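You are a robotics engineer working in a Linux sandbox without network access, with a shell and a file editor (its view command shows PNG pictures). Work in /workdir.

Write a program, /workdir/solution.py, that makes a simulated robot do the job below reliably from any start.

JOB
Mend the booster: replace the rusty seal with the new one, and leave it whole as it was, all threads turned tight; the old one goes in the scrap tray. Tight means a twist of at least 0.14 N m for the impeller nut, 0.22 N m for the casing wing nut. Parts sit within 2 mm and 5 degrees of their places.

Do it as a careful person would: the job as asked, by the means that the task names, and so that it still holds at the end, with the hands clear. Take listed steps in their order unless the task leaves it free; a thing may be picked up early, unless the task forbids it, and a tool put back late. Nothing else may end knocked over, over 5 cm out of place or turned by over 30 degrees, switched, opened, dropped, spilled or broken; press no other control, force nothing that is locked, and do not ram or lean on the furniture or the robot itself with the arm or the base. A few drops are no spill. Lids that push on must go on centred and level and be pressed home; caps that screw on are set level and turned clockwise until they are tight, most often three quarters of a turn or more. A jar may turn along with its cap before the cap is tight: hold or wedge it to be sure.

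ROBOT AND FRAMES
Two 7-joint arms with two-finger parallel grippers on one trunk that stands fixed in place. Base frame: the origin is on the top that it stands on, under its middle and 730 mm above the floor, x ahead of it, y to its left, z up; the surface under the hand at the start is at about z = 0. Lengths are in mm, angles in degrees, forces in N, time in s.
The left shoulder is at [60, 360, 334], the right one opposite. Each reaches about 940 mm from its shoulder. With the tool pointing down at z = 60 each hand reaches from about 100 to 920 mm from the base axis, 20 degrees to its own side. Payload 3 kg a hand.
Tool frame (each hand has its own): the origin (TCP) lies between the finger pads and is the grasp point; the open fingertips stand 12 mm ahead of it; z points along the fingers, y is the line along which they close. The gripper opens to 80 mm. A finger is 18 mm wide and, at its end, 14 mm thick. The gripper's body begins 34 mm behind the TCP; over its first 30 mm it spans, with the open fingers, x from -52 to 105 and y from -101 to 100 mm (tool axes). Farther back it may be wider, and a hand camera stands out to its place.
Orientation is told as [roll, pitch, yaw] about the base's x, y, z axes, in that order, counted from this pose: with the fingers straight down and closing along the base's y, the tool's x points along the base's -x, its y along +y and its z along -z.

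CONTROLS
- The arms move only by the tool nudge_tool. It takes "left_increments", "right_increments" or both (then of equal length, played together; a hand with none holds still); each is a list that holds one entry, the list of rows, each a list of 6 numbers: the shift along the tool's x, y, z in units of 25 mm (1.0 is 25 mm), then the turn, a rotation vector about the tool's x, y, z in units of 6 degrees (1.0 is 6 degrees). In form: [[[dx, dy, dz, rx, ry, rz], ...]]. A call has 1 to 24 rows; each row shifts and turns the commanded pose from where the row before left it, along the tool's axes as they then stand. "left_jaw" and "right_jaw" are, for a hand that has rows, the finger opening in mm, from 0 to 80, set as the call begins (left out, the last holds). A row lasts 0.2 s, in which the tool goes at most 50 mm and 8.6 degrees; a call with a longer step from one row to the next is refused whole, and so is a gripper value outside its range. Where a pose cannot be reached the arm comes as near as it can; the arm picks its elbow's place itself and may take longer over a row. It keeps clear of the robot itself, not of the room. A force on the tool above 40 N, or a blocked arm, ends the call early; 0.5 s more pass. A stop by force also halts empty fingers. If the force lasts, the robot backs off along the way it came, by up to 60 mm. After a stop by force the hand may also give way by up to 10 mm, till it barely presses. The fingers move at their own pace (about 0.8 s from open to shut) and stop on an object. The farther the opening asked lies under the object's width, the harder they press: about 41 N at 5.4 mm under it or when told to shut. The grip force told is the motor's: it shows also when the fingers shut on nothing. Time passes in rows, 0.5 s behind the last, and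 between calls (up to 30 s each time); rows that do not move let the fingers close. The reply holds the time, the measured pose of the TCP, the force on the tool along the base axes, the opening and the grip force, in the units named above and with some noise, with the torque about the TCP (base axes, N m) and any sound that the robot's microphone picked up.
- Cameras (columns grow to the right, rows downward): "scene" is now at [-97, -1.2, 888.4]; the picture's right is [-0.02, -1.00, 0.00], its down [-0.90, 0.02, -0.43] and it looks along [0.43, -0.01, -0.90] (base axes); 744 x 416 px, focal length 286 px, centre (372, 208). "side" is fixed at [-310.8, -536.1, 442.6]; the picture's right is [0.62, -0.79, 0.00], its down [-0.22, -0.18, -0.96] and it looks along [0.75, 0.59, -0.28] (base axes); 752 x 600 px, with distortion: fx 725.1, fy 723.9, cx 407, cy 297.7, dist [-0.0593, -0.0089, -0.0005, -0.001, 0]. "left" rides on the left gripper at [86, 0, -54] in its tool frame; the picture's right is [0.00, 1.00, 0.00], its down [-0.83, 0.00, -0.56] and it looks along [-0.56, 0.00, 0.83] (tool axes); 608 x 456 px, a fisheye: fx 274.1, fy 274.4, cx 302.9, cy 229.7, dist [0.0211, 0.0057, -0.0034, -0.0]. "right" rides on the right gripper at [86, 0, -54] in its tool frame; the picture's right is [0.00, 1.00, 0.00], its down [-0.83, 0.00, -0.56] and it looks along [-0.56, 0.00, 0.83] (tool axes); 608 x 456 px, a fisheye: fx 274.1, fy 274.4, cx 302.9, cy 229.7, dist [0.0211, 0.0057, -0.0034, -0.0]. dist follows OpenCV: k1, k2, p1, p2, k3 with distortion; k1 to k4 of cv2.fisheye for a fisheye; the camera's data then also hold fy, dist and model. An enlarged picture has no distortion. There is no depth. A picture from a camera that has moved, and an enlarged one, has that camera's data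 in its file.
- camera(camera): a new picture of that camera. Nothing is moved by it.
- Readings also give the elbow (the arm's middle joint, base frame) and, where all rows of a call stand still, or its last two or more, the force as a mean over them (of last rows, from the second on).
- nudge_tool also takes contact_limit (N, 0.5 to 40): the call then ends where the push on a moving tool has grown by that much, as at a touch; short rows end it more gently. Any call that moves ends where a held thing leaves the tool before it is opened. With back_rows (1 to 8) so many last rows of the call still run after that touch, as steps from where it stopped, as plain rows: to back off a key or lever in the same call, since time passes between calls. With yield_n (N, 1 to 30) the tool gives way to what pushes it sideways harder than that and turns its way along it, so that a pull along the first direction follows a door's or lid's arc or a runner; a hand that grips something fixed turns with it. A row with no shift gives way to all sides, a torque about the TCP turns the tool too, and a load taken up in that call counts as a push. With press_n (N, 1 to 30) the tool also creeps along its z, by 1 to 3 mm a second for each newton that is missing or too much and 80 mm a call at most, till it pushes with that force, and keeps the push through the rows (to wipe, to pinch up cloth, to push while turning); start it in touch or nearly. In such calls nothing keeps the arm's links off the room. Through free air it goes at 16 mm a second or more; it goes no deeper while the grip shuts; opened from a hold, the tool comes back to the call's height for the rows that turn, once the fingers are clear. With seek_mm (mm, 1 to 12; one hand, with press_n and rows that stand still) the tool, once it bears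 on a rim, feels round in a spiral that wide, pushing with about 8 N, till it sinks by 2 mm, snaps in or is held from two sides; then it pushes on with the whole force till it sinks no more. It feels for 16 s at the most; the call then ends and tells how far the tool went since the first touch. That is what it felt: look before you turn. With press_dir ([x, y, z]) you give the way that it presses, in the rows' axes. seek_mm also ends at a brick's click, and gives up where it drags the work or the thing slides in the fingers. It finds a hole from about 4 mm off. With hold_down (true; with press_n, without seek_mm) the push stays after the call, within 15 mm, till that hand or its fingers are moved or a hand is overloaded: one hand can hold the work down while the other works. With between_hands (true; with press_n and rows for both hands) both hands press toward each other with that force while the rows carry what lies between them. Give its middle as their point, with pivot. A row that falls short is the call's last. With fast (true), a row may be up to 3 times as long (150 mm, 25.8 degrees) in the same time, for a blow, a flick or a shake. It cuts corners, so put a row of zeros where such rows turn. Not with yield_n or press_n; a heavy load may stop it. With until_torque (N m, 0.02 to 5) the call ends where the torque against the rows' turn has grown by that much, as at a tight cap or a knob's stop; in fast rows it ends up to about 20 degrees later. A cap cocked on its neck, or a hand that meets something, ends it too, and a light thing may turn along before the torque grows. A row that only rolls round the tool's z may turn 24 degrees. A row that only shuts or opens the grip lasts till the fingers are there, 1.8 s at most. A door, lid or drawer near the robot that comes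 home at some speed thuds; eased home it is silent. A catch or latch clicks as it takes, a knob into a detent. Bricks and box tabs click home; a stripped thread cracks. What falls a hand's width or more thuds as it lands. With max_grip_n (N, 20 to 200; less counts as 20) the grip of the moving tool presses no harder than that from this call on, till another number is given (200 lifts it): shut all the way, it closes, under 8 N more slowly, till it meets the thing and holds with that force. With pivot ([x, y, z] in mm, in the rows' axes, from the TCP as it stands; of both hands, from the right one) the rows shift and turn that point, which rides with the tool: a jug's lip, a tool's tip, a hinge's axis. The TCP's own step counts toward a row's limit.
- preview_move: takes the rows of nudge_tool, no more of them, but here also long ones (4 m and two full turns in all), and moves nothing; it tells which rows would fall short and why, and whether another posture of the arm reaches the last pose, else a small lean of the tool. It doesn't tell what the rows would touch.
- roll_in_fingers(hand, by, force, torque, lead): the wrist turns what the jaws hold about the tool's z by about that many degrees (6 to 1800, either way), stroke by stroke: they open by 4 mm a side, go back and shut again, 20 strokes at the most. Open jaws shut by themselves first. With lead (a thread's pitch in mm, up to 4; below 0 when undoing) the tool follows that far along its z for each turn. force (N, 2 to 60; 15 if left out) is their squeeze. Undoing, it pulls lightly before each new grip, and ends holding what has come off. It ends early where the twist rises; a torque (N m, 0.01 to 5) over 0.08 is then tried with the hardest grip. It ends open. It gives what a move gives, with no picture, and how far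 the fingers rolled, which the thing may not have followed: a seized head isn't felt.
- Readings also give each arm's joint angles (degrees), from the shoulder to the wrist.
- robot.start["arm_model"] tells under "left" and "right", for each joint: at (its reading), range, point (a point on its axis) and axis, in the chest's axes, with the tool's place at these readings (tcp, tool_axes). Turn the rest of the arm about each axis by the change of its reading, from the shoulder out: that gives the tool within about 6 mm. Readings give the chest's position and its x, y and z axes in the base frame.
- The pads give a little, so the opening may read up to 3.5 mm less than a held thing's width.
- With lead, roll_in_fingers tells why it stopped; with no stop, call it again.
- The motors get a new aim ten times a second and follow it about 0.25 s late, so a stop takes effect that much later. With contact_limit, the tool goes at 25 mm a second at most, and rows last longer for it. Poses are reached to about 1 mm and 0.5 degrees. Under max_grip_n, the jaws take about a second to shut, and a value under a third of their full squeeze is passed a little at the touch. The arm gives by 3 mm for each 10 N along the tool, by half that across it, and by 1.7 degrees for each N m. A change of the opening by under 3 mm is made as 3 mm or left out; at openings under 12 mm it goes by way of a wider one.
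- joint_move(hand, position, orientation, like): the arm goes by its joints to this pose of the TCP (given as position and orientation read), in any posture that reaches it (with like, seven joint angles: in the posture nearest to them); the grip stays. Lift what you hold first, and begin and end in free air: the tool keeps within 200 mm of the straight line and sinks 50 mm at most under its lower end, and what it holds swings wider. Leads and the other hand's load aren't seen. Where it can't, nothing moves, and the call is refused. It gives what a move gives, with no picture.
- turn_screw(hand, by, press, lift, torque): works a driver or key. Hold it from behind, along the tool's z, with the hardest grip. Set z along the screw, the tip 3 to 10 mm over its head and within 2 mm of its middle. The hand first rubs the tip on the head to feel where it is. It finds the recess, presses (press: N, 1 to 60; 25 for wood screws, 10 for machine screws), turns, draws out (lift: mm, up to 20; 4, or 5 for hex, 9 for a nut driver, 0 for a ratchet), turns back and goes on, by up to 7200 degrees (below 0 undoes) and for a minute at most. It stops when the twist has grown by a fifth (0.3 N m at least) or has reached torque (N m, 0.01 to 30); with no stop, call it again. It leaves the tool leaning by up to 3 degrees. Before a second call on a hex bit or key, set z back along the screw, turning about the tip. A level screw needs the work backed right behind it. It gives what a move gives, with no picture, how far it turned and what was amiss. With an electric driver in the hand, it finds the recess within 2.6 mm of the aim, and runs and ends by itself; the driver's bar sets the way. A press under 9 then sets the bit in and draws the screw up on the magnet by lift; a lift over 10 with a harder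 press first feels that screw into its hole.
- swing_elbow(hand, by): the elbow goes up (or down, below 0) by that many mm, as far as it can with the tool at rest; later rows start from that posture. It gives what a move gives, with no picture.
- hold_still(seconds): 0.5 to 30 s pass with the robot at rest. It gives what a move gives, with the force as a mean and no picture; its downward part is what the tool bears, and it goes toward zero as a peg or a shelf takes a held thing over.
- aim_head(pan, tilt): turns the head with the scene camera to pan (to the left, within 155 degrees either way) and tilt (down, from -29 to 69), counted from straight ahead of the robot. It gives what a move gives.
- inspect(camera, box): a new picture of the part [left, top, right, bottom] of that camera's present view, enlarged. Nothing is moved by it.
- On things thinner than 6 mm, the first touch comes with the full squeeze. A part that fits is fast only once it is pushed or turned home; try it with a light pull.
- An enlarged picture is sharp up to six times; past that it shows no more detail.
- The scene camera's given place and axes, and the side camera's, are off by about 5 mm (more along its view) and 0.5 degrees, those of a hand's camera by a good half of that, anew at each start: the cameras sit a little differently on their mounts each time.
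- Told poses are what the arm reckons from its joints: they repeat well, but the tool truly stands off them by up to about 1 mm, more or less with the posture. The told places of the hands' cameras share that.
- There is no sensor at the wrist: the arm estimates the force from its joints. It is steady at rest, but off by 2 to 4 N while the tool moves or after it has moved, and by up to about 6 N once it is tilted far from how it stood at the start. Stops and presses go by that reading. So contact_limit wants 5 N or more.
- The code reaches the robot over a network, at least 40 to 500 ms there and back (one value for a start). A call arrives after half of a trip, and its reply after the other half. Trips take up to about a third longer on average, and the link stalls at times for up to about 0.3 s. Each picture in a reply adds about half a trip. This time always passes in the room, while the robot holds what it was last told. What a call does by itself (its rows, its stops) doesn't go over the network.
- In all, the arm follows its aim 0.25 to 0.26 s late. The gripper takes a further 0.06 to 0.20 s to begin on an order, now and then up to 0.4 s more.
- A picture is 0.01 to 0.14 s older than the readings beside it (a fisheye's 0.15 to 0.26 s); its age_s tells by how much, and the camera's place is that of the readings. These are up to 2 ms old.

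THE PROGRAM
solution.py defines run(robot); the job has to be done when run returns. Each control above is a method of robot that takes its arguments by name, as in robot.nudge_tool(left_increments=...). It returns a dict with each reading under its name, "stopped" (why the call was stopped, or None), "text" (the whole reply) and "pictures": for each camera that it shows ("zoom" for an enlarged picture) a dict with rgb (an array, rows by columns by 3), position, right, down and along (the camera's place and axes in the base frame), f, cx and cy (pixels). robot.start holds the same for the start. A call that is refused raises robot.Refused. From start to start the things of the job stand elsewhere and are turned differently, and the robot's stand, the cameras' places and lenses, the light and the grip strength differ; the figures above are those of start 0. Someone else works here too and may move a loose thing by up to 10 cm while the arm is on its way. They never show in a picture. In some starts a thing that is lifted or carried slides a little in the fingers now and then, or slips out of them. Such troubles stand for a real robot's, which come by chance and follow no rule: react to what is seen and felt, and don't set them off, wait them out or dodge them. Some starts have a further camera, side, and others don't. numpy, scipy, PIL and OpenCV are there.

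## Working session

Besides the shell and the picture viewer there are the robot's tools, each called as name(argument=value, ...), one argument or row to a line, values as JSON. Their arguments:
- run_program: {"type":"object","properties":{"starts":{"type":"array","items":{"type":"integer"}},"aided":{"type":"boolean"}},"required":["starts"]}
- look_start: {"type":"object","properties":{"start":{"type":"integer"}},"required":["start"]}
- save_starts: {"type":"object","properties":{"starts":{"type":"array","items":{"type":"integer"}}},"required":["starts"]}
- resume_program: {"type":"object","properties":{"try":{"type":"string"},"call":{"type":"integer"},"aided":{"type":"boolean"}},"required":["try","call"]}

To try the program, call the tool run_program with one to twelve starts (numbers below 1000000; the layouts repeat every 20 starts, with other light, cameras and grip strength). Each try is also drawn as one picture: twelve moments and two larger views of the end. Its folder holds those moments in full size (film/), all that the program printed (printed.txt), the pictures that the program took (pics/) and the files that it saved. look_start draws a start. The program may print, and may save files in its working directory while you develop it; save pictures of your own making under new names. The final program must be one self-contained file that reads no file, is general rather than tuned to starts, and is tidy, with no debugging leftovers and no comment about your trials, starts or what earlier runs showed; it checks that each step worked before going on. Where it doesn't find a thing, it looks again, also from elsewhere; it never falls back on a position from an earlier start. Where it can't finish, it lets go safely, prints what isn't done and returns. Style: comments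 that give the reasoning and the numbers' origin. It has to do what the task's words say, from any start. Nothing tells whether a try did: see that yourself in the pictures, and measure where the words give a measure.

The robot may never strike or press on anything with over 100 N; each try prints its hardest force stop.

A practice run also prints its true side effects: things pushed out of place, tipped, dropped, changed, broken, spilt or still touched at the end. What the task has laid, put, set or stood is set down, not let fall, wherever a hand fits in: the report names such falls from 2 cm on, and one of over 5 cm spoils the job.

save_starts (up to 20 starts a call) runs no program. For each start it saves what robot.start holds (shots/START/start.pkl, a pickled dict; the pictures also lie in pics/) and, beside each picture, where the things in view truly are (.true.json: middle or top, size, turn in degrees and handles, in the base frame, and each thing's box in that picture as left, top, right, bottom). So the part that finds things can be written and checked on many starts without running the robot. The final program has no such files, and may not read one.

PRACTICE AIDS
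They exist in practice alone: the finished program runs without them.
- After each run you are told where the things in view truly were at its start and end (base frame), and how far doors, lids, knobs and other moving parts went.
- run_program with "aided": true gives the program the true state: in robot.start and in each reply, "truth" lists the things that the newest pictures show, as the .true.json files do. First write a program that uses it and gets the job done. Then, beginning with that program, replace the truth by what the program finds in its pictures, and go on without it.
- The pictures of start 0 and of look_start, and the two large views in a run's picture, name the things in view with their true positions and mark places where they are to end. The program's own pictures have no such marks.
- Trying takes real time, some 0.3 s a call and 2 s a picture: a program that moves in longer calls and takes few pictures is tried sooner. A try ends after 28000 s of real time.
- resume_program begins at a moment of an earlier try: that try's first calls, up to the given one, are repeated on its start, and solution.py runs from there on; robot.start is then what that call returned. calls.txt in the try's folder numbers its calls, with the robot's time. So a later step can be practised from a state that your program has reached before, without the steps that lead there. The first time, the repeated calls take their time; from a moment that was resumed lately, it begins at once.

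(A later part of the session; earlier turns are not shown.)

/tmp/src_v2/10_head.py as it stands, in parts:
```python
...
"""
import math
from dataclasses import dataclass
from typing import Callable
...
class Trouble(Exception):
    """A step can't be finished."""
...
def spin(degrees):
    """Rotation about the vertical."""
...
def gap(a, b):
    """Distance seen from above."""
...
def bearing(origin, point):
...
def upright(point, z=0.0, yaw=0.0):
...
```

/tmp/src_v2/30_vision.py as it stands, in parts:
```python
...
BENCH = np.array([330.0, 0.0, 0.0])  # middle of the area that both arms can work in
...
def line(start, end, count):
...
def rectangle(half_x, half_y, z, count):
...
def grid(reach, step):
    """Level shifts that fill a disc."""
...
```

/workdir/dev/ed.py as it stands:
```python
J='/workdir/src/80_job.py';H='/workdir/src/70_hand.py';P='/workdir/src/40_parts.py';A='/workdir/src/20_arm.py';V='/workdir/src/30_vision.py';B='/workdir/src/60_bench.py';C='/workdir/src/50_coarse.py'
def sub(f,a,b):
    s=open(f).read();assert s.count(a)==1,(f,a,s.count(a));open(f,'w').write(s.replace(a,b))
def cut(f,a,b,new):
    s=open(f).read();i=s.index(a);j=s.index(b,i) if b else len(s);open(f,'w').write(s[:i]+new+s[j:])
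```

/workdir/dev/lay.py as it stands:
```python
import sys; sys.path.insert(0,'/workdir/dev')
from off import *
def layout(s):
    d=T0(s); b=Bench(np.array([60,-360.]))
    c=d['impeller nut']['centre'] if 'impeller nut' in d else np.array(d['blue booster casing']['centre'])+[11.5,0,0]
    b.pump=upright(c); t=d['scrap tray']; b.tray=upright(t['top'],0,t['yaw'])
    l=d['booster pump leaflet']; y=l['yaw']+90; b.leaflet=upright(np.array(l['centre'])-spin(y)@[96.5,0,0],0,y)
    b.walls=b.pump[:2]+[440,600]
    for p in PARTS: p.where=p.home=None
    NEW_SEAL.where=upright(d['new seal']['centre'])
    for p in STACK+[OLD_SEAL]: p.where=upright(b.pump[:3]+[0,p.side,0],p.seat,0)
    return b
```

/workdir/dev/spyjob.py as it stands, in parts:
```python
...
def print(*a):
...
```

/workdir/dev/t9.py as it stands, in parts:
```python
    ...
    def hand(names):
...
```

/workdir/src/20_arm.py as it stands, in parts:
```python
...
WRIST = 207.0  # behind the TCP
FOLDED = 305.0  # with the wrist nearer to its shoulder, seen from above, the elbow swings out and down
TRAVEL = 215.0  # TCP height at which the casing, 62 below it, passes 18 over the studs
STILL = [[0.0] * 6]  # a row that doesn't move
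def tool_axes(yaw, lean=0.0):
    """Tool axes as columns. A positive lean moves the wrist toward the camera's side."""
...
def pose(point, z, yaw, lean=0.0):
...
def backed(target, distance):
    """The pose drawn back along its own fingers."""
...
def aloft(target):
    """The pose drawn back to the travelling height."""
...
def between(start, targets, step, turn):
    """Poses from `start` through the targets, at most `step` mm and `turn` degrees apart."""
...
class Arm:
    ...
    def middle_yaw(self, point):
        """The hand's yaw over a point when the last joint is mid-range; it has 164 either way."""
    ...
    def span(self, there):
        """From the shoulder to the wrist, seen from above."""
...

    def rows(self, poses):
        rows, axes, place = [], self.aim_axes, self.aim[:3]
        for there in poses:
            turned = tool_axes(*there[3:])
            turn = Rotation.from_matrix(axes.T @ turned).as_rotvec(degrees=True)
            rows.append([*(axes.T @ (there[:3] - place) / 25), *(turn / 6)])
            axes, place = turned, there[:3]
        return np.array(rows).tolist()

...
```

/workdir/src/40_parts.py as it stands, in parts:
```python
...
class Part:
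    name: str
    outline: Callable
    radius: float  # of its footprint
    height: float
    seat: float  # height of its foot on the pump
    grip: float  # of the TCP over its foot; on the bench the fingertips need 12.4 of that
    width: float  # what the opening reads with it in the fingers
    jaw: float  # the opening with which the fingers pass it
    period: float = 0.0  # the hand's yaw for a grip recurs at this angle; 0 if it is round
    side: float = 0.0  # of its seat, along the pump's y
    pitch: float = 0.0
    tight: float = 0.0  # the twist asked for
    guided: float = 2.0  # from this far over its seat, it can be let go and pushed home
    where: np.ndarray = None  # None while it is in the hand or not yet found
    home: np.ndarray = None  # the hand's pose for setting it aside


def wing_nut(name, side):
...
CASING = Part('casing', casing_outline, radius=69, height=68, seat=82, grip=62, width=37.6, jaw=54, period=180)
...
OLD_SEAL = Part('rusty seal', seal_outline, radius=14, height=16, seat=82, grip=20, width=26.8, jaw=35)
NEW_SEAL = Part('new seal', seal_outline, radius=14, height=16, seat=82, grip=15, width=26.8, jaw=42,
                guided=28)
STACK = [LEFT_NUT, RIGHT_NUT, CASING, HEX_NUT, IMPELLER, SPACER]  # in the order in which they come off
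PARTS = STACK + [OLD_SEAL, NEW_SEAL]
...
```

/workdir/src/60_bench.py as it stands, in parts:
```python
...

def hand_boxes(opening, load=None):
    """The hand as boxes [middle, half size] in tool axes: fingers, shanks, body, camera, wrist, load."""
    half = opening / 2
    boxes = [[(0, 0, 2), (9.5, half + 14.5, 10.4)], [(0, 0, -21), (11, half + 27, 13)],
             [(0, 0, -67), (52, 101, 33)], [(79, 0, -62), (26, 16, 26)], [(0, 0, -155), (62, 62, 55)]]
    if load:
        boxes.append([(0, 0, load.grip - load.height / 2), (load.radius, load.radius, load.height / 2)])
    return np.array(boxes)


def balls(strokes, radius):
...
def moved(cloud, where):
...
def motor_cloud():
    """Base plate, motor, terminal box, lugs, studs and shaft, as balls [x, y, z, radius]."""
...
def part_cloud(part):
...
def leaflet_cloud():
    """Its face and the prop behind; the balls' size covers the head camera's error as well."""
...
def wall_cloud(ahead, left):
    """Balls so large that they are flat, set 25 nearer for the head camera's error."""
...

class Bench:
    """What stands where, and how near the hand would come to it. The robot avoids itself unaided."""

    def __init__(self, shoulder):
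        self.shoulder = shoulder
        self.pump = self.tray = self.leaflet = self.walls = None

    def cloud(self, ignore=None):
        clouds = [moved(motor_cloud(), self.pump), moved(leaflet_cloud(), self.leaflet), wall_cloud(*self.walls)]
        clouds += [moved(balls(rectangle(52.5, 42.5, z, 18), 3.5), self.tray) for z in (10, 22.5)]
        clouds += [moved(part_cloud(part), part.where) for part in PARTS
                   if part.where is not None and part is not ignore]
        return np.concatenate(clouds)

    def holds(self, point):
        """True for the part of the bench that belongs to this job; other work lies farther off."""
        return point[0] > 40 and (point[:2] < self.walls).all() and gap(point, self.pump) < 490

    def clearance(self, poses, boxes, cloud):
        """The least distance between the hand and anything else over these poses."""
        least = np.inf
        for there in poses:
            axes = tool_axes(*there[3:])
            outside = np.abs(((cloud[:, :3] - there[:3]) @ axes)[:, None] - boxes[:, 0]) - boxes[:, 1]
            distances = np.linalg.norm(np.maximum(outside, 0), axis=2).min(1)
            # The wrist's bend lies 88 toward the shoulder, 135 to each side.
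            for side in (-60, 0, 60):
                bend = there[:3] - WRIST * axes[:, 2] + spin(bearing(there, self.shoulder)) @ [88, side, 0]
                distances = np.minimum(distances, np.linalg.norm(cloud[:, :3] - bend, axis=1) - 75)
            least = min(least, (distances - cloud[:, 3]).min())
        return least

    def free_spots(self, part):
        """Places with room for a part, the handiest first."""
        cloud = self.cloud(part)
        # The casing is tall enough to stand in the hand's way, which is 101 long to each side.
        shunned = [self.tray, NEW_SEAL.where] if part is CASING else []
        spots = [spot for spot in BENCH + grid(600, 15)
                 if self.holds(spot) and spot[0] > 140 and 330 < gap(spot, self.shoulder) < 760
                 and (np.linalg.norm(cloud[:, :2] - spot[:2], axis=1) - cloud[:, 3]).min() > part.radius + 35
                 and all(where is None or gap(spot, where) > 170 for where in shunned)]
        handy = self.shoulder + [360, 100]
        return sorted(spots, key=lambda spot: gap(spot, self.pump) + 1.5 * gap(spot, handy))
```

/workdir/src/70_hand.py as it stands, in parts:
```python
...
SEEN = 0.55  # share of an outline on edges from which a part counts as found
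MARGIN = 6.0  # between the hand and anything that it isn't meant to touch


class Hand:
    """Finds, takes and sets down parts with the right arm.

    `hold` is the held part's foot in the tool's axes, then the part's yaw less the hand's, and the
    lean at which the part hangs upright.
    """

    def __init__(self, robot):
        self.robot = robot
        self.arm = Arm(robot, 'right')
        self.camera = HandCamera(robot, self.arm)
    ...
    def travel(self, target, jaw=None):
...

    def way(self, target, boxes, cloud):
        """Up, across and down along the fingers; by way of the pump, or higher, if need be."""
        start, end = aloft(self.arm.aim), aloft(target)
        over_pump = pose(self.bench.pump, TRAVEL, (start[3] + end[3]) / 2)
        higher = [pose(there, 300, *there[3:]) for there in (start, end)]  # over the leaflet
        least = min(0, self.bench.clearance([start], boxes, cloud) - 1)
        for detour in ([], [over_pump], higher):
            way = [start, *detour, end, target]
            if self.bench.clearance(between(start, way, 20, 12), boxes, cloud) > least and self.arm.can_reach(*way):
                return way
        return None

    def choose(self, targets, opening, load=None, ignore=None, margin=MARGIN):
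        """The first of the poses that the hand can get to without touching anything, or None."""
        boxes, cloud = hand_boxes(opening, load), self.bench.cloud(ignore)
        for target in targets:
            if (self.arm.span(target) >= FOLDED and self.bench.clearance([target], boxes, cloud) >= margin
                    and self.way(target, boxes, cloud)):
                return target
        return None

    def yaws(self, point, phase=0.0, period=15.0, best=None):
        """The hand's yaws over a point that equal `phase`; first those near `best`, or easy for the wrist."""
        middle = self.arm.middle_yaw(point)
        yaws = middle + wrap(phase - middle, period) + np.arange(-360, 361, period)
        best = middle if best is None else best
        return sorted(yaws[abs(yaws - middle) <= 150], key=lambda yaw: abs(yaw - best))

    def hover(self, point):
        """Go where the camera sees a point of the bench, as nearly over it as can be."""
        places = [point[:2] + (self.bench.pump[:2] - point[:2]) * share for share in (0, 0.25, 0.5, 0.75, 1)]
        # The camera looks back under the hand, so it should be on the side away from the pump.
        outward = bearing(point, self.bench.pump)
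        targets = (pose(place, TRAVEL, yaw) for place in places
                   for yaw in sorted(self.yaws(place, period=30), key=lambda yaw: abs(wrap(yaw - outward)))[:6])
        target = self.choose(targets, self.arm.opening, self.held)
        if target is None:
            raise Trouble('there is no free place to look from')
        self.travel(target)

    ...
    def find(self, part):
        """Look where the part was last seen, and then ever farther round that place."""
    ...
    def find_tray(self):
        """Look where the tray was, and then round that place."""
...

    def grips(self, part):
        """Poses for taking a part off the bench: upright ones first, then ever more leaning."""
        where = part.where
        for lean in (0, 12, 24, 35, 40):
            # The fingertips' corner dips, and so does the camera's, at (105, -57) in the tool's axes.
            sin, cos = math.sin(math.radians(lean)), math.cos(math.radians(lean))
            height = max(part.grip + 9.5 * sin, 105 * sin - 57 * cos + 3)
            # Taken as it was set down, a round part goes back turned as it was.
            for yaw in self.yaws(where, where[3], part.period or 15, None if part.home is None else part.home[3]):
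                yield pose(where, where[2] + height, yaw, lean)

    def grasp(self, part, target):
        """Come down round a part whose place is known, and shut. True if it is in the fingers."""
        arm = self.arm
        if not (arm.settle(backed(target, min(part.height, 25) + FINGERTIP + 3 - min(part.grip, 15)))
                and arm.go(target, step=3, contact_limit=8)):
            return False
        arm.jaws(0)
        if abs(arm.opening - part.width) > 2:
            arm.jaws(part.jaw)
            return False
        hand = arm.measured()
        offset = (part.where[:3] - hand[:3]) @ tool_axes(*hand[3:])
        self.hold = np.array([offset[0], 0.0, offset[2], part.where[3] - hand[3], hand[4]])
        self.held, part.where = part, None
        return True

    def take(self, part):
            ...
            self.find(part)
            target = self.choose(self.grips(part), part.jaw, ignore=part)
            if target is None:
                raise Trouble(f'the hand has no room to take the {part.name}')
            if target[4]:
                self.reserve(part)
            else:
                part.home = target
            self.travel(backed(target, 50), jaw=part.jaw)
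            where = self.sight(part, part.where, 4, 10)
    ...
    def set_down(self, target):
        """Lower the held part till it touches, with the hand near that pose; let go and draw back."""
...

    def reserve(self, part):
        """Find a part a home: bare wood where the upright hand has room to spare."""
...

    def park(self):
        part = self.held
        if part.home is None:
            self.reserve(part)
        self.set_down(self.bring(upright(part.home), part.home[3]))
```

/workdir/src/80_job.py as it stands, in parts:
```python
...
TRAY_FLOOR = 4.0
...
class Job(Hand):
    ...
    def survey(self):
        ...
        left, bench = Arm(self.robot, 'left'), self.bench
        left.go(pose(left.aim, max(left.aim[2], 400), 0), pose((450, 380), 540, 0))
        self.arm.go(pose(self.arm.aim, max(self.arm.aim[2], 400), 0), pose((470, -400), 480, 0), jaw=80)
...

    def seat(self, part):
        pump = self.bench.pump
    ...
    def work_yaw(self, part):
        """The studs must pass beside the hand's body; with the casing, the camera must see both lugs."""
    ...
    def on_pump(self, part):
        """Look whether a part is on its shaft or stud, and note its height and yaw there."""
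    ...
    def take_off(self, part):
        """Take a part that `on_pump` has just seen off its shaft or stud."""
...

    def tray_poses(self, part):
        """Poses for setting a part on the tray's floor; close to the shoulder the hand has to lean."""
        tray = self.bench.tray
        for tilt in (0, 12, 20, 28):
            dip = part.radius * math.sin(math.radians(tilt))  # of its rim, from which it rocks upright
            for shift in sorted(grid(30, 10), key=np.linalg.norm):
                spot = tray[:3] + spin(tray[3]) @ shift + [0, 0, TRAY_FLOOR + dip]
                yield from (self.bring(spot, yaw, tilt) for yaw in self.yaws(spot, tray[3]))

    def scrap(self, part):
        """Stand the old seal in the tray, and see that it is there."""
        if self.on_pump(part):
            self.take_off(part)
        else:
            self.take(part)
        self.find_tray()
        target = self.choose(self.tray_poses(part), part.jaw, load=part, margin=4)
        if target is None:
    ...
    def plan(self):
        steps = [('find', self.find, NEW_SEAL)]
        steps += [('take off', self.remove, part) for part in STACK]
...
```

View /workdir/runs/029_start7/film.png

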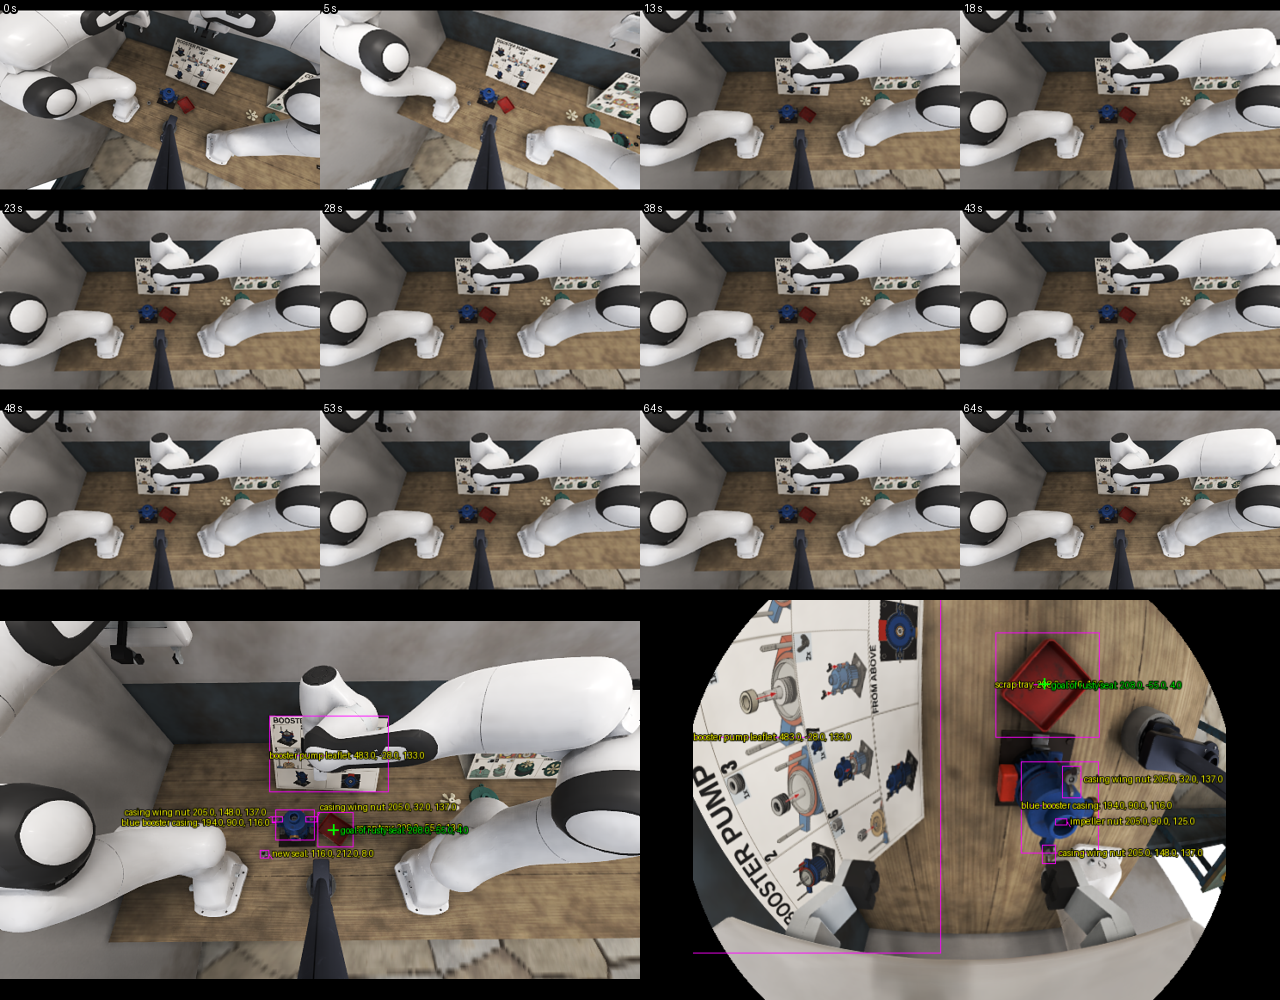

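```bash
cd /workdir; cp -r src /tmp/src_v3
cat > /tmp/e1.py <<'E'
import sys; sys.path.insert(0,'/workdir/dev')
from ed import *
sub(A,'''    def rows(self, poses):''','''    def unfolded(self, there):
        """The pose moved straight away from the shoulder, as far as the elbow needs to stay up."""
        outward = spin(bearing(self.shoulder, backed(there, WRIST)))[:, 0]
        return there + [*outward * max(FOLDED + 3 - self.span(there), 0), 0, 0]

    def rows(self, poses):''')
cut(B,'class Bench:',None,'''class Bench:
    """What stands where, and how near the hand would come to it. The robot avoids itself unaided."""

    def __init__(self, shoulder):
        self.shoulder = shoulder
        self.pump = self.tray = self.leaflet = self.walls = None

    def cloud(self, ignore=None, homes=False):
        """Everything but one part; with `homes`, also the parts as they will stand when set aside."""
        clouds = [moved(motor_cloud(), self.pump), moved(leaflet_cloud(), self.leaflet), wall_cloud(*self.walls)]
        clouds += [moved(balls(rectangle(52.5, 42.5, z, 18), 3.5), self.tray) for z in (10, 22.5)]
        for part in PARTS:
            if part is not ignore and part.where is not None:
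                clouds.append(moved(part_cloud(part), part.where))
            if part is not ignore and homes and part.home is not None:
                clouds.append(moved(part_cloud(part), upright(part.home, 0, part.home[3])))
        return np.concatenate(clouds)

    def holds(self, point):
        """True for the part of the bench that belongs to this job; other work lies farther off."""
        return point[0] > 40 and (point[:2] < self.walls).all() and gap(point, self.pump) < 490

    def clearance(self, poses, boxes, cloud):
        """The least distance between the hand and anything else over these poses, up to 30."""
        least = 30.0
        for there in poses:
            axes = tool_axes(*there[3:])
            near = cloud[np.linalg.norm(cloud[:, :3] - backed(there, 110)[:3], axis=1) - cloud[:, 3] < 260]
            outside = np.abs(((near[:, :3] - there[:3]) @ axes)[:, None] - boxes[:, 0]) - boxes[:, 1]
            distances = np.linalg.norm(np.maximum(outside, 0), axis=2).min(1)
            # The wrist's bend lies 88 toward the shoulder, 135 to each side.
            for side in (-60, 0, 60):
                bend = there[:3] - WRIST * axes[:, 2] + spin(bearing(there, self.shoulder)) @ [88, side, 0]
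                distances = np.minimum(distances, np.linalg.norm(near[:, :3] - bend, axis=1) - 75)
            least = (distances - near[:, 3]).min(initial=least)
        return least

    def free_spots(self, part):
        """Places in reach with room for a part, the handiest first."""
        cloud = self.cloud(part, homes=True)
        # The left arm's base is 110 in radius and the head's post 40; the hand needs some 70 more.
        shunned = [(self.shoulder * [1, -1], 185), ((0, 0), 115)]
        if part is CASING:  # tall enough to stand in the way of the hand, which is 101 long to each side
            shunned += [(where, 170) for where in (self.tray, NEW_SEAL.where) if where is not None]
        spots = [spot for spot in BENCH + grid(600, 15)
                 if self.holds(spot) and FOLDED + 15 < gap(spot, self.shoulder) < REACH
                 and all(gap(spot, where) > room for where, room in shunned)
                 and (np.linalg.norm(cloud[:, :2] - spot[:2], axis=1) - cloud[:, 3]).min() > part.radius + 20]
        handy = self.shoulder + [360, 100]
        return sorted(spots, key=lambda spot: gap(spot, self.pump) + 1.5 * gap(spot, handy))

''')
sub(A,'''TRAVEL = 215.0''','''REACH = 760.0  # from the shoulder, seen from above; at 785 the arm is stretched
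TRAVEL = 215.0''')
cut(H,'    def way(self','    def yaws(','''    def way(self, target, boxes, cloud):
        """Up, across and down along the fingers; by way of the pump, or over the leaflet, if need be."""
        start, end = aloft(self.arm.aim), aloft(target)
        over_pump = pose(self.bench.pump, TRAVEL, (start[3] + end[3]) / 2)
        least = min(0, self.bench.clearance([start], boxes, cloud) - 1)
        for z, stops in itertools.product((0, 290, 350), ([], [over_pump])):
            corners = [pose(there, max(there[2], z), *there[3:]) for there in (start, *stops, end)]
            across = map(self.arm.unfolded, between(start, corners, 40, 7.5))
            way = [start, *across, end, target]
            if self.bench.clearance(between(start, way, 20, 12), boxes, cloud) > least and self.arm.can_reach(*way):
                return way
        return None

    def choose(self, targets, boxes, cloud, margin):
        """The first of the poses that the hand can get to with that much room to spare, or None."""
        for target in targets:
            if (self.arm.span(target) >= FOLDED + 3 and self.bench.clearance([target], boxes, cloud) >= margin
                    and self.way(target, boxes, cloud)):
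                return target
        return None

''')
sub(H,'''        target = self.choose(targets, self.arm.opening, self.held)
''','''        target = self.choose(targets, hand_boxes(self.arm.opening, self.held), self.bench.cloud(), MARGIN)
''')
sub(H,'''            for yaw in self.yaws(where, where[3], part.period or 15, None if part.home is None else part.home[3]):
                yield pose(where, where[2] + height, yaw, lean)
''','''            best = None if part.home is None else part.home[3]
            # A wing nut's wings have 29 degrees of play between the fingers.
            for skew in (0, -9, 9, -18, 18, -27, 27) if part.side else (0,):
                for yaw in self.yaws(where, where[3] + skew, part.period or 5, best):
                    yield pose(where, where[2] + height, yaw, lean)

    def choose_grip(self, part):
        for margin in (MARGIN, 2):
            target = self.choose(self.grips(part), hand_boxes(part.jaw), self.bench.cloud(part), margin)
            if target is not None:
                return target
        raise Trouble(f'the hand has no room to take the {part.name}')
''')
sub(H,'''            target = self.choose(self.grips(part), part.jaw, ignore=part)
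            if target is None:
                raise Trouble(f'the hand has no room to take the {part.name}')
''','''            target = self.choose_grip(part)
''')
cut(H,'    def reserve(self','    def park(','''    def homes(self, part):
        """Poses for setting a part aside, at places 40 or more apart, with room to spare for the hand."""
        boxes, cloud, tried = hand_boxes(part.jaw, part), self.bench.cloud(part, homes=True), []
        for spot in self.bench.free_spots(part):
            if all(gap(spot, other) >= 40 for other in tried):
                targets = (pose(spot, part.grip, yaw) for yaw in self.yaws(spot, period=10)[:18])
                home = self.choose(targets, boxes, cloud, 2 * MARGIN)
                if home is not None:
                    tried.append(spot)
                    yield home

    def share_bench(self):
        """The casing takes most room, so it gets the first place that leaves some for all the others."""
        for CASING.home in self.homes(CASING):
            for part in STACK[::-1]:
                if part is not CASING:
                    part.home = next(self.homes(part), None)
            if all(part.home is not None for part in STACK):
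                return
            for part in STACK:
                part.home = None
        raise Trouble('there is no room on the bench for the parts')

    def reserve(self, part):
        """See that a part's home is bare wood, or else find it another."""
        for home in itertools.chain([] if part.home is None else [part.home], self.homes(part)):
            self.hover(home)
            if self.is_bare(np.append(home[:2], 0), part.radius + 15):
                part.home = home
                return
        raise Trouble(f'there is no free place for the {part.name}')

''')
sub('/workdir/src/10_head.py','import math\n','import itertools\nimport math\n')
sub(J,'''self.choose(self.tray_poses(part), part.jaw, load=part, margin=4)''','''self.choose(self.tray_poses(part), hand_boxes(part.jaw, part), self.bench.cloud(), 4)''')
sub(J,'pose((450, 380), 540, 0)','pose((430, 380), 650, 0)')
E
python3 /tmp/e1.py
cat > dev/plansim.py <<'E'
import sys,time; sys.path.insert(0,'/workdir/dev')
from lay import *
OWN=np.array([[60,360,z,108] for z in range(0,420,30)]+[[0,0,z,38] for z in range(0,200,20)],float)
class FArm(Arm):
    def __init__(s): s.shoulder=np.array([60,-360.]); s.opening=80; s.n=0; s.stop=''
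    def can_reach(s,*targets):
        poses=between(s.aim,targets,10,3)
        if min(map(s.span,poses))<min(FOLDED,s.span(s.aim)-1): return False
        s.n+=1
        if max(map(s.span,poses))>785: return False
        if any(abs(p[3]-s.middle_yaw(p))>162 for p in poses): return False
        return JOB.bench.clearance(poses[::2]+poses[-1:],hand_boxes(80)[2:],OWN)>0
    def untwist(s): pass
    def trim(s,g): pass
    def go(s,*t,jaw=None,**o):
        s.aim=t[-1].copy(); s.top=max([getattr(s,'top',0)]+[p[2] for p in t])
        if jaw is not None: s.opening=jaw
        return True
class FJob(Job):
    def __init__(s,b): s.arm=FArm(); s.bench=b; s.held=None; s.arm.aim=pose(b.pump,215,90)
    def is_bare(s,*a): return True
def carry(job,part,target):
    job.held=part; job.arm.opening=part.width; part.where=None; job.travel(backed(target,25)); job.arm.aim=target.copy(); job.held=None
def fetch(job,part,out):
    job.hover(part.where); t=job.choose_grip(part)
    c=job.bench.clearance([t],hand_boxes(part.jaw),job.bench.cloud(part))
    if t[4] or c<10: out.append('%s lean%d c%.0f'%(part.name,t[4],c))
    if t[4]:
        job.reserve(part); job.travel(backed(t,50),jaw=part.jaw); job.arm.aim=t.copy()
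        h=part.home.copy(); h[4]=t[4]; h[2]=t[2]; carry(job,part,h); 
        c=job.bench.clearance([h],hand_boxes(part.jaw),job.bench.cloud(part)); out.append('repark c%.0f'%c)
        part.where=upright(part.home,0,part.home[3]); return fetch(job,part,out)
    job.travel(backed(t,50),jaw=part.jaw); job.arm.aim=t.copy()
    carry(job,part,pose(job.seat(part),140+part.grip,job.work_yaw(part))); part.where=job.seat(part)
def sim(s,rng=None):
    global JOB
    b=layout(s)
    if rng is not None:
        b.leaflet[:2]+=rng.normal(0,4,2); b.leaflet[3]+=rng.normal(0,1)
    JOB=job=FJob(b); out=[]; t0=time.time()
    try:
        job.hover(b.tray); job.hover(NEW_SEAL.where); job.share_bench()
        out.append(' '.join('%d,%d'%tuple(p.home[:2]) for p in STACK))
        for part in STACK:
            job.reserve(part); job.travel(pose(job.seat(part),180,job.work_yaw(part)),jaw=part.jaw)
            job.arm.aim[3]=job.arm.middle_yaw(job.seat(part))+90 if part.pitch else job.arm.aim[3]
            carry(job,part,part.home); part.where=upright(part.home,0,part.home[3]+(rng.uniform(-29,29) if rng is not None and part.side else 0))
        part=OLD_SEAL; job.travel(pose(job.seat(part),170,90),jaw=35); job.held=part; part.where=None; job.arm.opening=27; job.hold=np.array([0,0,20,0,0.])
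        job.hover(b.tray); t=job.choose(job.tray_poses(part),hand_boxes(part.jaw,part),b.cloud(),4)
        if t is None: raise Trouble('tray')
        if t[4]: out.append('tray lean %d'%t[4])
        carry(job,part,t); part.where=upright(t,4); job.hover(b.tray)
        for part in [NEW_SEAL]+STACK[::-1]: fetch(job,part,out)
    except Trouble as e: out.append('FAIL %s'%e)
    print(s,'prev',job.arm.n,'top',int(job.arm.top),'%.0fs'%(time.time()-t0),' | '.join(out),flush=True)
if __name__=='__main__':
    seed=int(sys.argv[1])
    for s in map(int,sys.argv[2:]): sim(s,np.random.default_rng(seed*100+s) if seed else None)
E
export OMP_NUM_THREADS=1; (python3 dev/plansim.py 0 0 1 2 3 4 5 6 7 8 9 > /tmp/a.txt 2>&1 &  python3 dev/plansim.py 0 10 11 12 13 14 15 16 17 18 19 > /tmp/b.txt 2>&1; wait); cat /tmp/a.txt /tmp/b.txt
```

```text
0 prev 84 top 290 2s 165,0 405,-390 420,-255 180,-60 540,-315 465,-360 | new seal lean24 c7 | repark c12 | spacer lean0 c6 | impeller nut lean0 c10
1 prev 76 top 290 4s 555,-375 465,-420 435,-300 390,-420 585,-300 165,-45 | tray lean 12 | new seal lean0 c6
2 prev 150 top 227 3s 435,-405 165,-15 390,-300 210,-60 420,-90 390,-150 | spacer lean0 c6 | impeller nut lean0 c6
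Traceback (most recent call last):
  File "/workdir/dev/plansim.py", line 58, in <module>
    for s in map(int,sys.argv[2:]): sim(s,np.random.default_rng(seed*100+s) if seed else None)
                                    ~~~^^^^^^^^^^^^^^^^^^^^^^^^^^^^^^^^^^^^^^^^^^^^^^^^^^^^^^^
  File "/workdir/dev/plansim.py", line 53, in sim
    for part in [NEW_SEAL]+STACK[::-1]: fetch(job,part,out)
                                        ~~~~~^^^^^^^^^^^^^^
  File "/workdir/dev/plansim.py", line 32, in fetch
    part.where=upright(part.home,0,part.home[3]); return fetch(job,part,out)
                                                         ~~~~~^^^^^^^^^^^^^^
  File "/workdir/dev/plansim.py", line 32, in fetch
    part.where=upright(part.home,0,part.home[3]); return fetch(job,part,out)
                                                         ~~~~~^^^^^^^^^^^^^^
  File "/workdir/dev/plansim.py", line 32, in fetch
    part.where=upright(part.home,0,part.home[3]); return fetch(job,part,out)
                                                         ~~~~~^^^^^^^^^^^^^^
  File "/workdir/dev/plansim.py", line 29, in fetch
    job.reserve(part); job.travel(backed(t,50),jaw=part.jaw); job.arm.aim=t.copy()
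    ~~~~~~~~~~~^^^^^^
  File "src", line 1071, in reserve
  File "src", line 872, in hover
  File "src", line 854, in choose
  File "src", line 845, in way
  File "src", line 137, in unfolded
  File "src", line 132, in span
  File "src", line 76, in backed
  File "src", line 67, in tool_axes
  File "scipy/spatial/transform/_rotation.pyx", line 1416, in scipy.spatial.transform._rotation.Rotation.from_euler
RecursionError: maximum recursion depth exceeded
10 prev 702 top 290 12s 180,150 255,210 390,-360 315,195 375,-480 540,-375 | tray lean 20 | new seal lean12 c19 | repark c2
11 prev 2892 top 227 37s 225,195 345,240 405,-405 405,210 180,135 345,-195 | new seal lean12 c7 | repark c5 | impeller lean0 c7 | impeller nut lean0 c7
12 prev 1895 top 290 24s 255,255 315,285 435,-315 120,180 120,-45 315,-165 | FAIL the hand has no room to take the new seal
13 prev 2226 top 227 27s 300,150 150,150 390,-420 330,195 375,150 360,-210 | new seal lean12 c9 | repark c2 | impeller lean0 c6
14 prev 76 top 227 2s 555,-195 225,-15 420,-255 225,-75 495,-150 435,-105 | new seal lean0 c4
Traceback (most recent call last):
  File "/workdir/dev/plansim.py", line 58, in <module>
    for s in map(int,sys.argv[2:]): sim(s,np.random.default_rng(seed*100+s) if seed else None)
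                                    ~~~^^^^^^^^^^^^^^^^^^^^^^^^^^^^^^^^^^^^^^^^^^^^^^^^^^^^^^^
  File "/workdir/dev/plansim.py", line 53, in sim
    for part in [NEW_SEAL]+STACK[::-1]: fetch(job,part,out)
                                        ~~~~~^^^^^^^^^^^^^^
  File "/workdir/dev/plansim.py", line 32, in fetch
    part.where=upright(part.home,0,part.home[3]); return fetch(job,part,out)
                                                         ~~~~~^^^^^^^^^^^^^^
  File "/workdir/dev/plansim.py", line 32, in fetch
    part.where=upright(part.home,0,part.home[3]); return fetch(job,part,out)
                                                         ~~~~~^^^^^^^^^^^^^^
  File "/workdir/dev/plansim.py", line 32, in fetch
    part.where=upright(part.home,0,part.home[3]); return fetch(job,part,out)
                                                         ~~~~~^^^^^^^^^^^^^^
  File "/workdir/dev/plansim.py", line 29, in fetch
    job.reserve(part); job.travel(backed(t,50),jaw=part.jaw); job.arm.aim=t.copy()
    ~~~~~~~~~~~^^^^^^
  File "src", line 1071, in reserve
  File "src", line 872, in hover
  File "src", line 854, in choose
  File "src", line 845, in way
  File "src", line 137, in unfolded
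  File "src", line 132, in span
  File "src", line 76, in backed
  File "src", line 67, in tool_axes
  File "scipy/spatial/transform/_rotation.pyx", line 1416, in scipy.spatial.transform._rotation.Rotation.from_euler
RecursionError: maximum recursion depth exceeded
```

```bash
cd /workdir; cat > /tmp/e2.py <<'E'
import sys; sys.path.insert(0,'/workdir/dev')
from ed import *
sub(P,'''    home: np.ndarray = None  # the hand's pose for setting it aside
''','''    home: np.ndarray = None  # the hand's pose for setting it aside
    pickup: np.ndarray = None  # and the one for taking it from where it lay at first
''')
sub(B,'''class Bench:
    """What stands where, and how near the hand would come to it. The robot avoids itself unaided."""
''','''def robot_cloud(shoulder):
    """The left arm's base and the head's post, on the slim side: the robot has the last word on them."""
    x, y = shoulder * [1, -1]
    return np.concatenate([balls(line((x, y, 0), (x, y, 420), 14), 90), balls(line((0, 0, 0), (0, 0, 200), 10), 28)])


class Bench:
    """What stands where, and how near the hand would come to it."""
''')
sub(B,'''        clouds = [moved(motor_cloud(), self.pump), moved(leaflet_cloud(), self.leaflet), wall_cloud(*self.walls)]
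''','''        clouds = [robot_cloud(self.shoulder), wall_cloud(*self.walls), moved(motor_cloud(), self.pump),
                  moved(leaflet_cloud(), self.leaflet)]
''')
cut(B,'    def free_spots(',None,'''    def free_spots(self, part):
        """Places in reach with room for a part, the handiest first."""
        cloud = self.cloud(part, homes=True)
        spots = [spot for spot in BENCH + grid(600, 15)
                 if self.holds(spot) and FOLDED + 15 < gap(spot, self.shoulder) < REACH
                 and (np.linalg.norm(cloud[:, :2] - spot[:2], axis=1) - cloud[:, 3]).min() > part.radius + 20]
        handy = self.shoulder + [360, 100]
        return sorted(spots, key=lambda spot: gap(spot, self.pump) + 1.5 * gap(spot, handy))

    def hinders(self, part, home):
        """True if the part, set aside like that, would be in the hand's way to another."""
        body = moved(part_cloud(part), upright(home, 0, home[3]))
        return any(self.clearance([there], hand_boxes(other.jaw, other), body) < ROOMY
                   for other in PARTS if other is not part
                   for there in (other.home, other.pickup) if there is not None and gap(there, home) < 220)

''')
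sub(H,'''MARGIN = 6.0  # between the hand and anything that it isn't meant to touch
''','')
sub(B,'''
def hand_boxes(''','''
MARGIN = 6.0  # between the hand and anything that it isn't meant to touch
ROOMY = 12.0  # the same where there is a choice of place


def hand_boxes(''')
cut(H,'    def grips(self','    def grasp(','''    def grips(self, part):
        """Poses for taking a part off the bench: upright ones first, then ever more leaning."""
        where, best = part.where, None if part.home is None else part.home[3]
        skews = (0, -9, 9, -18, 18, -27, 27) if part.side else (0,)  # wings have 29 of play in the fingers
        for lean, skew in itertools.product((0, 12, 24, 35, 40), skews):
            for yaw in self.yaws(where, where[3] + skew, part.period or 5, best):
                yield pose(where, where[2] + grip_height(part, lean), yaw, lean)

    def choose_grip(self, part):
        """The model of hand and things errs on the big side, so at a pinch 2 mm in it will do."""
        for margin in (MARGIN, 2):
            target = self.choose(self.grips(part), hand_boxes(part.jaw), self.bench.cloud(part), margin)
            if target is not None:
                return target
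        raise Trouble(f'the hand has no room to take the {part.name}')

''')
sub(H,'''

class Hand:''','''

def grip_height(part, lean):
    """With a lean the fingertips' corner dips, and so does the camera's, at (105, -57) in tool axes."""
    sin, cos = math.sin(math.radians(lean)), math.cos(math.radians(lean))
    return max(part.grip + 9.5 * sin, 105 * sin - 57 * cos + 3)


class Hand:''')
sub(H,'''                self.reserve(part)
            else:
                part.home = target
''','''                self.reserve(part, target[4])
            else:
                part.home = target
''')
cut(H,'    def homes(self','    def park(','''    def suits(self, part, home, lean, cloud):
        """True if the part can be set down there with that lean, and taken again with none."""
        boxes, leaning = hand_boxes(part.jaw, part), pose(home, grip_height(part, lean), home[3], lean)
        return (self.bench.clearance([home, leaning], boxes, cloud) >= ROOMY and not self.bench.hinders(part, home)
                and all(self.choose([there], boxes, cloud, 0) is not None for there in ([home, leaning] if lean else [home])))

    def homes(self, part, lean=0.0):
        """Poses for setting a part aside, at places 40 or more apart."""
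        cloud, found = self.bench.cloud(part, homes=True), []
        for spot in self.bench.free_spots(part):
            for yaw in self.yaws(spot, period=10)[:24]:
                home = pose(spot, part.grip, yaw)
                if all(gap(home, other) >= 40 for other in found) and self.suits(part, home, lean, cloud):
                    found.append(home)
                    yield home

    def reserve(self, part, lean=0.0):
        """See that a part's home is bare wood, or else find it another."""
        planned = part.home is not None and self.suits(part, part.home, lean, self.bench.cloud(part))
        for home in itertools.chain([part.home] if planned else [], self.homes(part, lean)):
            self.hover(home)
            if self.is_bare(np.append(home[:2], 0), part.radius + 15):
                part.home = home
                return
        raise Trouble(f'there is no free place for the {part.name}')

''')
sub(J,'''    def seat(self, part):''','''    def share_bench(self, seal):
        """Plan where the parts will stand, so that the hand keeps its room at the new seal and the tray.

        The casing takes most room, so it gets the first place that leaves some for all the others.
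        """
        self.find(seal)
        seal.pickup, OLD_SEAL.home = self.choose_grip(seal), self.choose_tray_pose(OLD_SEAL)
        leans = {part: 0.0 for part in STACK[::-1] if part is not CASING}
        if seal.pickup[4]:
            leans = {seal: seal.pickup[4], **leans}
        for CASING.home in self.homes(CASING):
            for part, lean in leans.items():
                part.home = next(self.homes(part, lean), None)
                if part.home is None:
                    break
            else:
                return
            for part in leans:
                part.home = None
        raise Trouble('there is no room on the bench for the parts')

    def seat(self, part):''')
cut(J,'    def tray_poses(','    def scrap(','''    def tray_poses(self, part):
        """Poses for setting a part on the tray's floor; close to the shoulder the hand has to lean."""
        tray = self.bench.tray
        for lean in (0, 12, 20, 28):
            dip = part.radius * math.sin(math.radians(lean))  # of its rim, from which it rocks upright
            for shift in sorted(grid(30, 10), key=np.linalg.norm):
                spot = tray[:3] + spin(tray[3]) @ shift + [0, 0, TRAY_FLOOR + dip]
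                yield from (backed(pose(spot, spot[2], yaw, lean), part.grip) for yaw in self.yaws(spot, tray[3]))

    def choose_tray_pose(self, part):
        target = self.choose(self.tray_poses(part), hand_boxes(part.jaw, part), self.bench.cloud(part), 4)
        if target is None:
            raise Trouble('the hand has no room at the scrap tray')
        return target

''')
cut(J,'''        target = self.choose(self.tray_poses(part), hand_boxes(part.jaw, part), self.bench.cloud(), 4)''','''        self.find_tray()
        where''','''        self.set_down(self.choose_tray_pose(part))
''')
sub(J,'''        if part.home is None:
            self.reserve(part)
        if self.on_pump(part):
            self.take_off(part)''','''        self.reserve(part)
        if self.on_pump(part):
            self.take_off(part)''')
sub(J,"steps = [('find', self.find, NEW_SEAL)]","steps = [('find', self.share_bench, NEW_SEAL)]")
E
python3 /tmp/e2.py
python3 - <<'E'
import sys; sys.path.insert(0,'/workdir/dev')
from ed import *
f='/workdir/dev/plansim.py'
sub(f,"job.hover(NEW_SEAL.where); job.share_bench()","job.share_bench(NEW_SEAL)")
sub(f,"    def is_bare(s,*a): return True\n","    def is_bare(s,*a): return True\n    def find(s,p): s.hover(p.where)\n")
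sub(f,"job.reserve(part); job.travel(backed(t,50)","if len(out)>9: raise Trouble('loop')\n        job.reserve(part,t[4]); job.travel(backed(t,50)")
sub(f,"t=job.choose(job.tray_poses(part),hand_boxes(part.jaw,part),b.cloud(),4)","t=job.choose_tray_pose(part)")
sub(f,"part.where=job.seat(part)\ndef sim","part.where=job.seat(part); part.home=part.pickup=None\ndef sim")
sub('/workdir/dev/lay.py',"p.where=p.home=None","p.where=p.home=p.pickup=None")
E
cat > dev/ps.sh <<'E'
export OMP_NUM_THREADS=1; cd /workdir; (python3 dev/plansim.py $1 0 1 2 3 4 5 6 7 8 9 > /tmp/a.txt 2>&1 &  python3 dev/plansim.py $1 10 11 12 13 14 15 16 17 18 19 > /tmp/b.txt 2>&1; wait); cat /tmp/a.txt /tmp/b.txt | cut -c1-230
E
time bash dev/ps.sh 0
```

```text
0 prev 94 top 215 1s FAIL the hand has no room to take the new seal
1 prev 84 top 227 6s 375,-435 165,-45 435,-270 495,-375 555,-315 405,-390 | tray lean 12 | new seal lean0 c6
2 prev 99 top 227 4s 525,-375 390,-405 390,-285 420,-90 195,-45 390,-135
3 prev 86 top 290 8s 390,-435 120,-45 420,-255 450,-405 555,-285 480,-360 | tray lean 20 | new seal lean0 c7
4 prev 10 top 215 0s FAIL the hand has no room to take the new seal
5 prev 4 top 215 0s FAIL the hand has no room to take the new seal
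6 prev 95 top 227 9s 435,-420 375,-420 405,-255 495,-390 570,-315 495,-345 | new seal lean12 c10 | repark c15
7 prev 16 top 215 0s FAIL the hand has no room to take the new seal
8 prev 90 top 227 6s 480,-360 405,-375 420,-255 555,-255 210,-75 435,-105 | new seal lean0 c7
9 prev 199 top 290 7s 510,-360 375,-75 375,-300 345,-135 135,-45 390,-150 | new seal lean12 c7 | repark c14
10 prev 97 top 290 12s 180,150 255,210 390,-360 315,195 360,-480 120,-45 | tray lean 20 | new seal lean12 c7 | repark c17
11 prev 108 top 227 11s 330,195 345,255 405,-405 405,210 180,135 345,-195 | new seal lean12 c8 | repark c13
12 prev 4 top 215 0s FAIL the hand has no room to take the new seal
13 prev 179 top 227 12s 165,150 360,210 390,-420 375,150 120,-45 360,-210 | new seal lean12 c9 | repark c15
14 prev 4 top 215 0s FAIL the hand has no room to take the new seal
15 prev 4 top 215 1s FAIL the hand has no room to take the new seal
16 prev 4 top 215 0s FAIL the hand has no room to take the new seal
17 prev 84 top 227 7s 165,-45 405,-390 405,-270 570,-255 495,-360 540,-300 | new seal lean0 c9
18 prev 4 top 215 0s FAIL the hand has no room to take the new seal
19 prev 4 top 215 0s FAIL the hand has no room to take the new seal
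real	0m44.573s
user	1m25.070s
sys	0m0.253s
```

```bash
cd /workdir; cat > /tmp/e3.py <<'E'
import sys; sys.path.insert(0,'/workdir/dev')
from ed import *
sub(B,'''    def cloud(self, ignore=None, homes=False):
        """Everything but one part; with `homes`, also the parts as they will stand when set aside."""''','''    def cloud(self, *ignored, homes=False):
        """Everything but these parts; with `homes`, also the others as they will stand when set aside."""''')
sub(B,'''            if part is not ignore and part.where is not None:''','''            if part not in ignored and part.where is not None:''')
sub(B,'''            if part is not ignore and homes and part.home is not None:''','''            if part not in ignored and homes and part.home is not None:''')
sub(H,'''    def choose_grip(self, part):''','''    def choose_grip(self, part, cloud):''')
sub(H,'''hand_boxes(part.jaw), self.bench.cloud(part), margin)''','''hand_boxes(part.jaw), cloud, margin)''')
sub(H,'''self.choose_grip(part)''','''self.choose_grip(part, self.bench.cloud(part))''')
sub(J,'''        seal.pickup, OLD_SEAL.home = self.choose_grip(seal), self.choose_tray_pose(OLD_SEAL)
''','''        stripped = self.bench.cloud(*PARTS)
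        seal.pickup, OLD_SEAL.home = self.choose_grip(seal, stripped), self.choose_tray_pose(OLD_SEAL, stripped)
''')
sub(J,'''    def choose_tray_pose(self, part):
        target = self.choose(self.tray_poses(part), hand_boxes(part.jaw, part), self.bench.cloud(part), 4)''','''    def choose_tray_pose(self, part, cloud):
        target = self.choose(self.tray_poses(part), hand_boxes(part.jaw, part), cloud, 4)''')
sub(J,'self.set_down(self.choose_tray_pose(part))','self.set_down(self.choose_tray_pose(part, self.bench.cloud()))')
f='/workdir/dev/plansim.py'
sub(f,"job.choose_grip(part)","job.choose_grip(part,job.bench.cloud(part))")
sub(f,"job.choose_tray_pose(part)","job.choose_tray_pose(part,b.cloud())")
E
python3 /tmp/e3.py; time bash dev/ps.sh 0
```

```text
0 prev 106 top 290 7s 525,-390 450,-420 420,-255 180,-60 555,-300 480,-360 | new seal lean24 c7 | repark c12
1 prev 84 top 227 6s 375,-435 165,-45 435,-270 495,-375 555,-315 405,-390 | tray lean 12 | new seal lean0 c6
2 prev 99 top 227 4s 525,-375 390,-405 390,-285 420,-90 195,-45 390,-135
3 prev 84 top 290 6s 450,-420 120,-45 420,-255 555,-285 510,-345 390,-375 | tray lean 20
4 prev 82 top 215 1s FAIL the hand has no room to take the new seal
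5 prev 13 top 215 0s FAIL the hand has no room to take the new seal
6 prev 95 top 227 9s 435,-420 375,-420 405,-255 495,-390 570,-315 495,-345 | new seal lean12 c10 | repark c15
7 prev 16 top 215 0s FAIL the hand has no room to take the new seal
8 prev 96 top 227 6s 480,-360 405,-375 420,-255 555,-255 210,-75 435,-105 | new seal lean0 c7
9 prev 95 top 227 8s 375,150 435,-405 375,-300 150,-45 525,-345 345,-75 | new seal lean12 c7 | repark c14
10 prev 97 top 290 12s 180,150 255,210 390,-360 315,195 360,-480 120,-45 | tray lean 20 | new seal lean12 c7 | repark c17
11 prev 108 top 227 11s 330,195 345,255 405,-405 405,210 180,135 345,-195 | new seal lean12 c8 | repark c13
12 prev 4 top 215 0s FAIL the hand has no room to take the new seal
13 prev 98 top 227 10s 165,150 300,195 390,-420 390,150 120,-45 360,-210 | new seal lean12 c9 | repark c19
14 prev 84 top 227 4s 210,-15 555,-225 420,-255 225,-75 510,-165 435,-105 | new seal lean0 c4
15 prev 95 top 290 7s 600,-300 375,-420 420,-255 180,-30 510,-345 555,-270 | new seal lean35 c10 | repark c17
16 prev 84 top 227 2s 495,-150 375,-60 420,-255 435,-105 330,-150 390,-120 | new seal lean0 c7
17 prev 84 top 227 7s 165,-45 405,-390 405,-270 570,-255 495,-360 540,-300 | new seal lean0 c9
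18 prev 99 top 227 11s 510,-405 375,-435 375,-300 525,-345 390,-135 345,-180 | tray lean 20 | new seal lean24 c5 | repark c19
19 prev 4 top 215 0s FAIL the hand has no room to take the new seal
real	1m4.614s
user	1m51.911s
sys	0m0.148s
```

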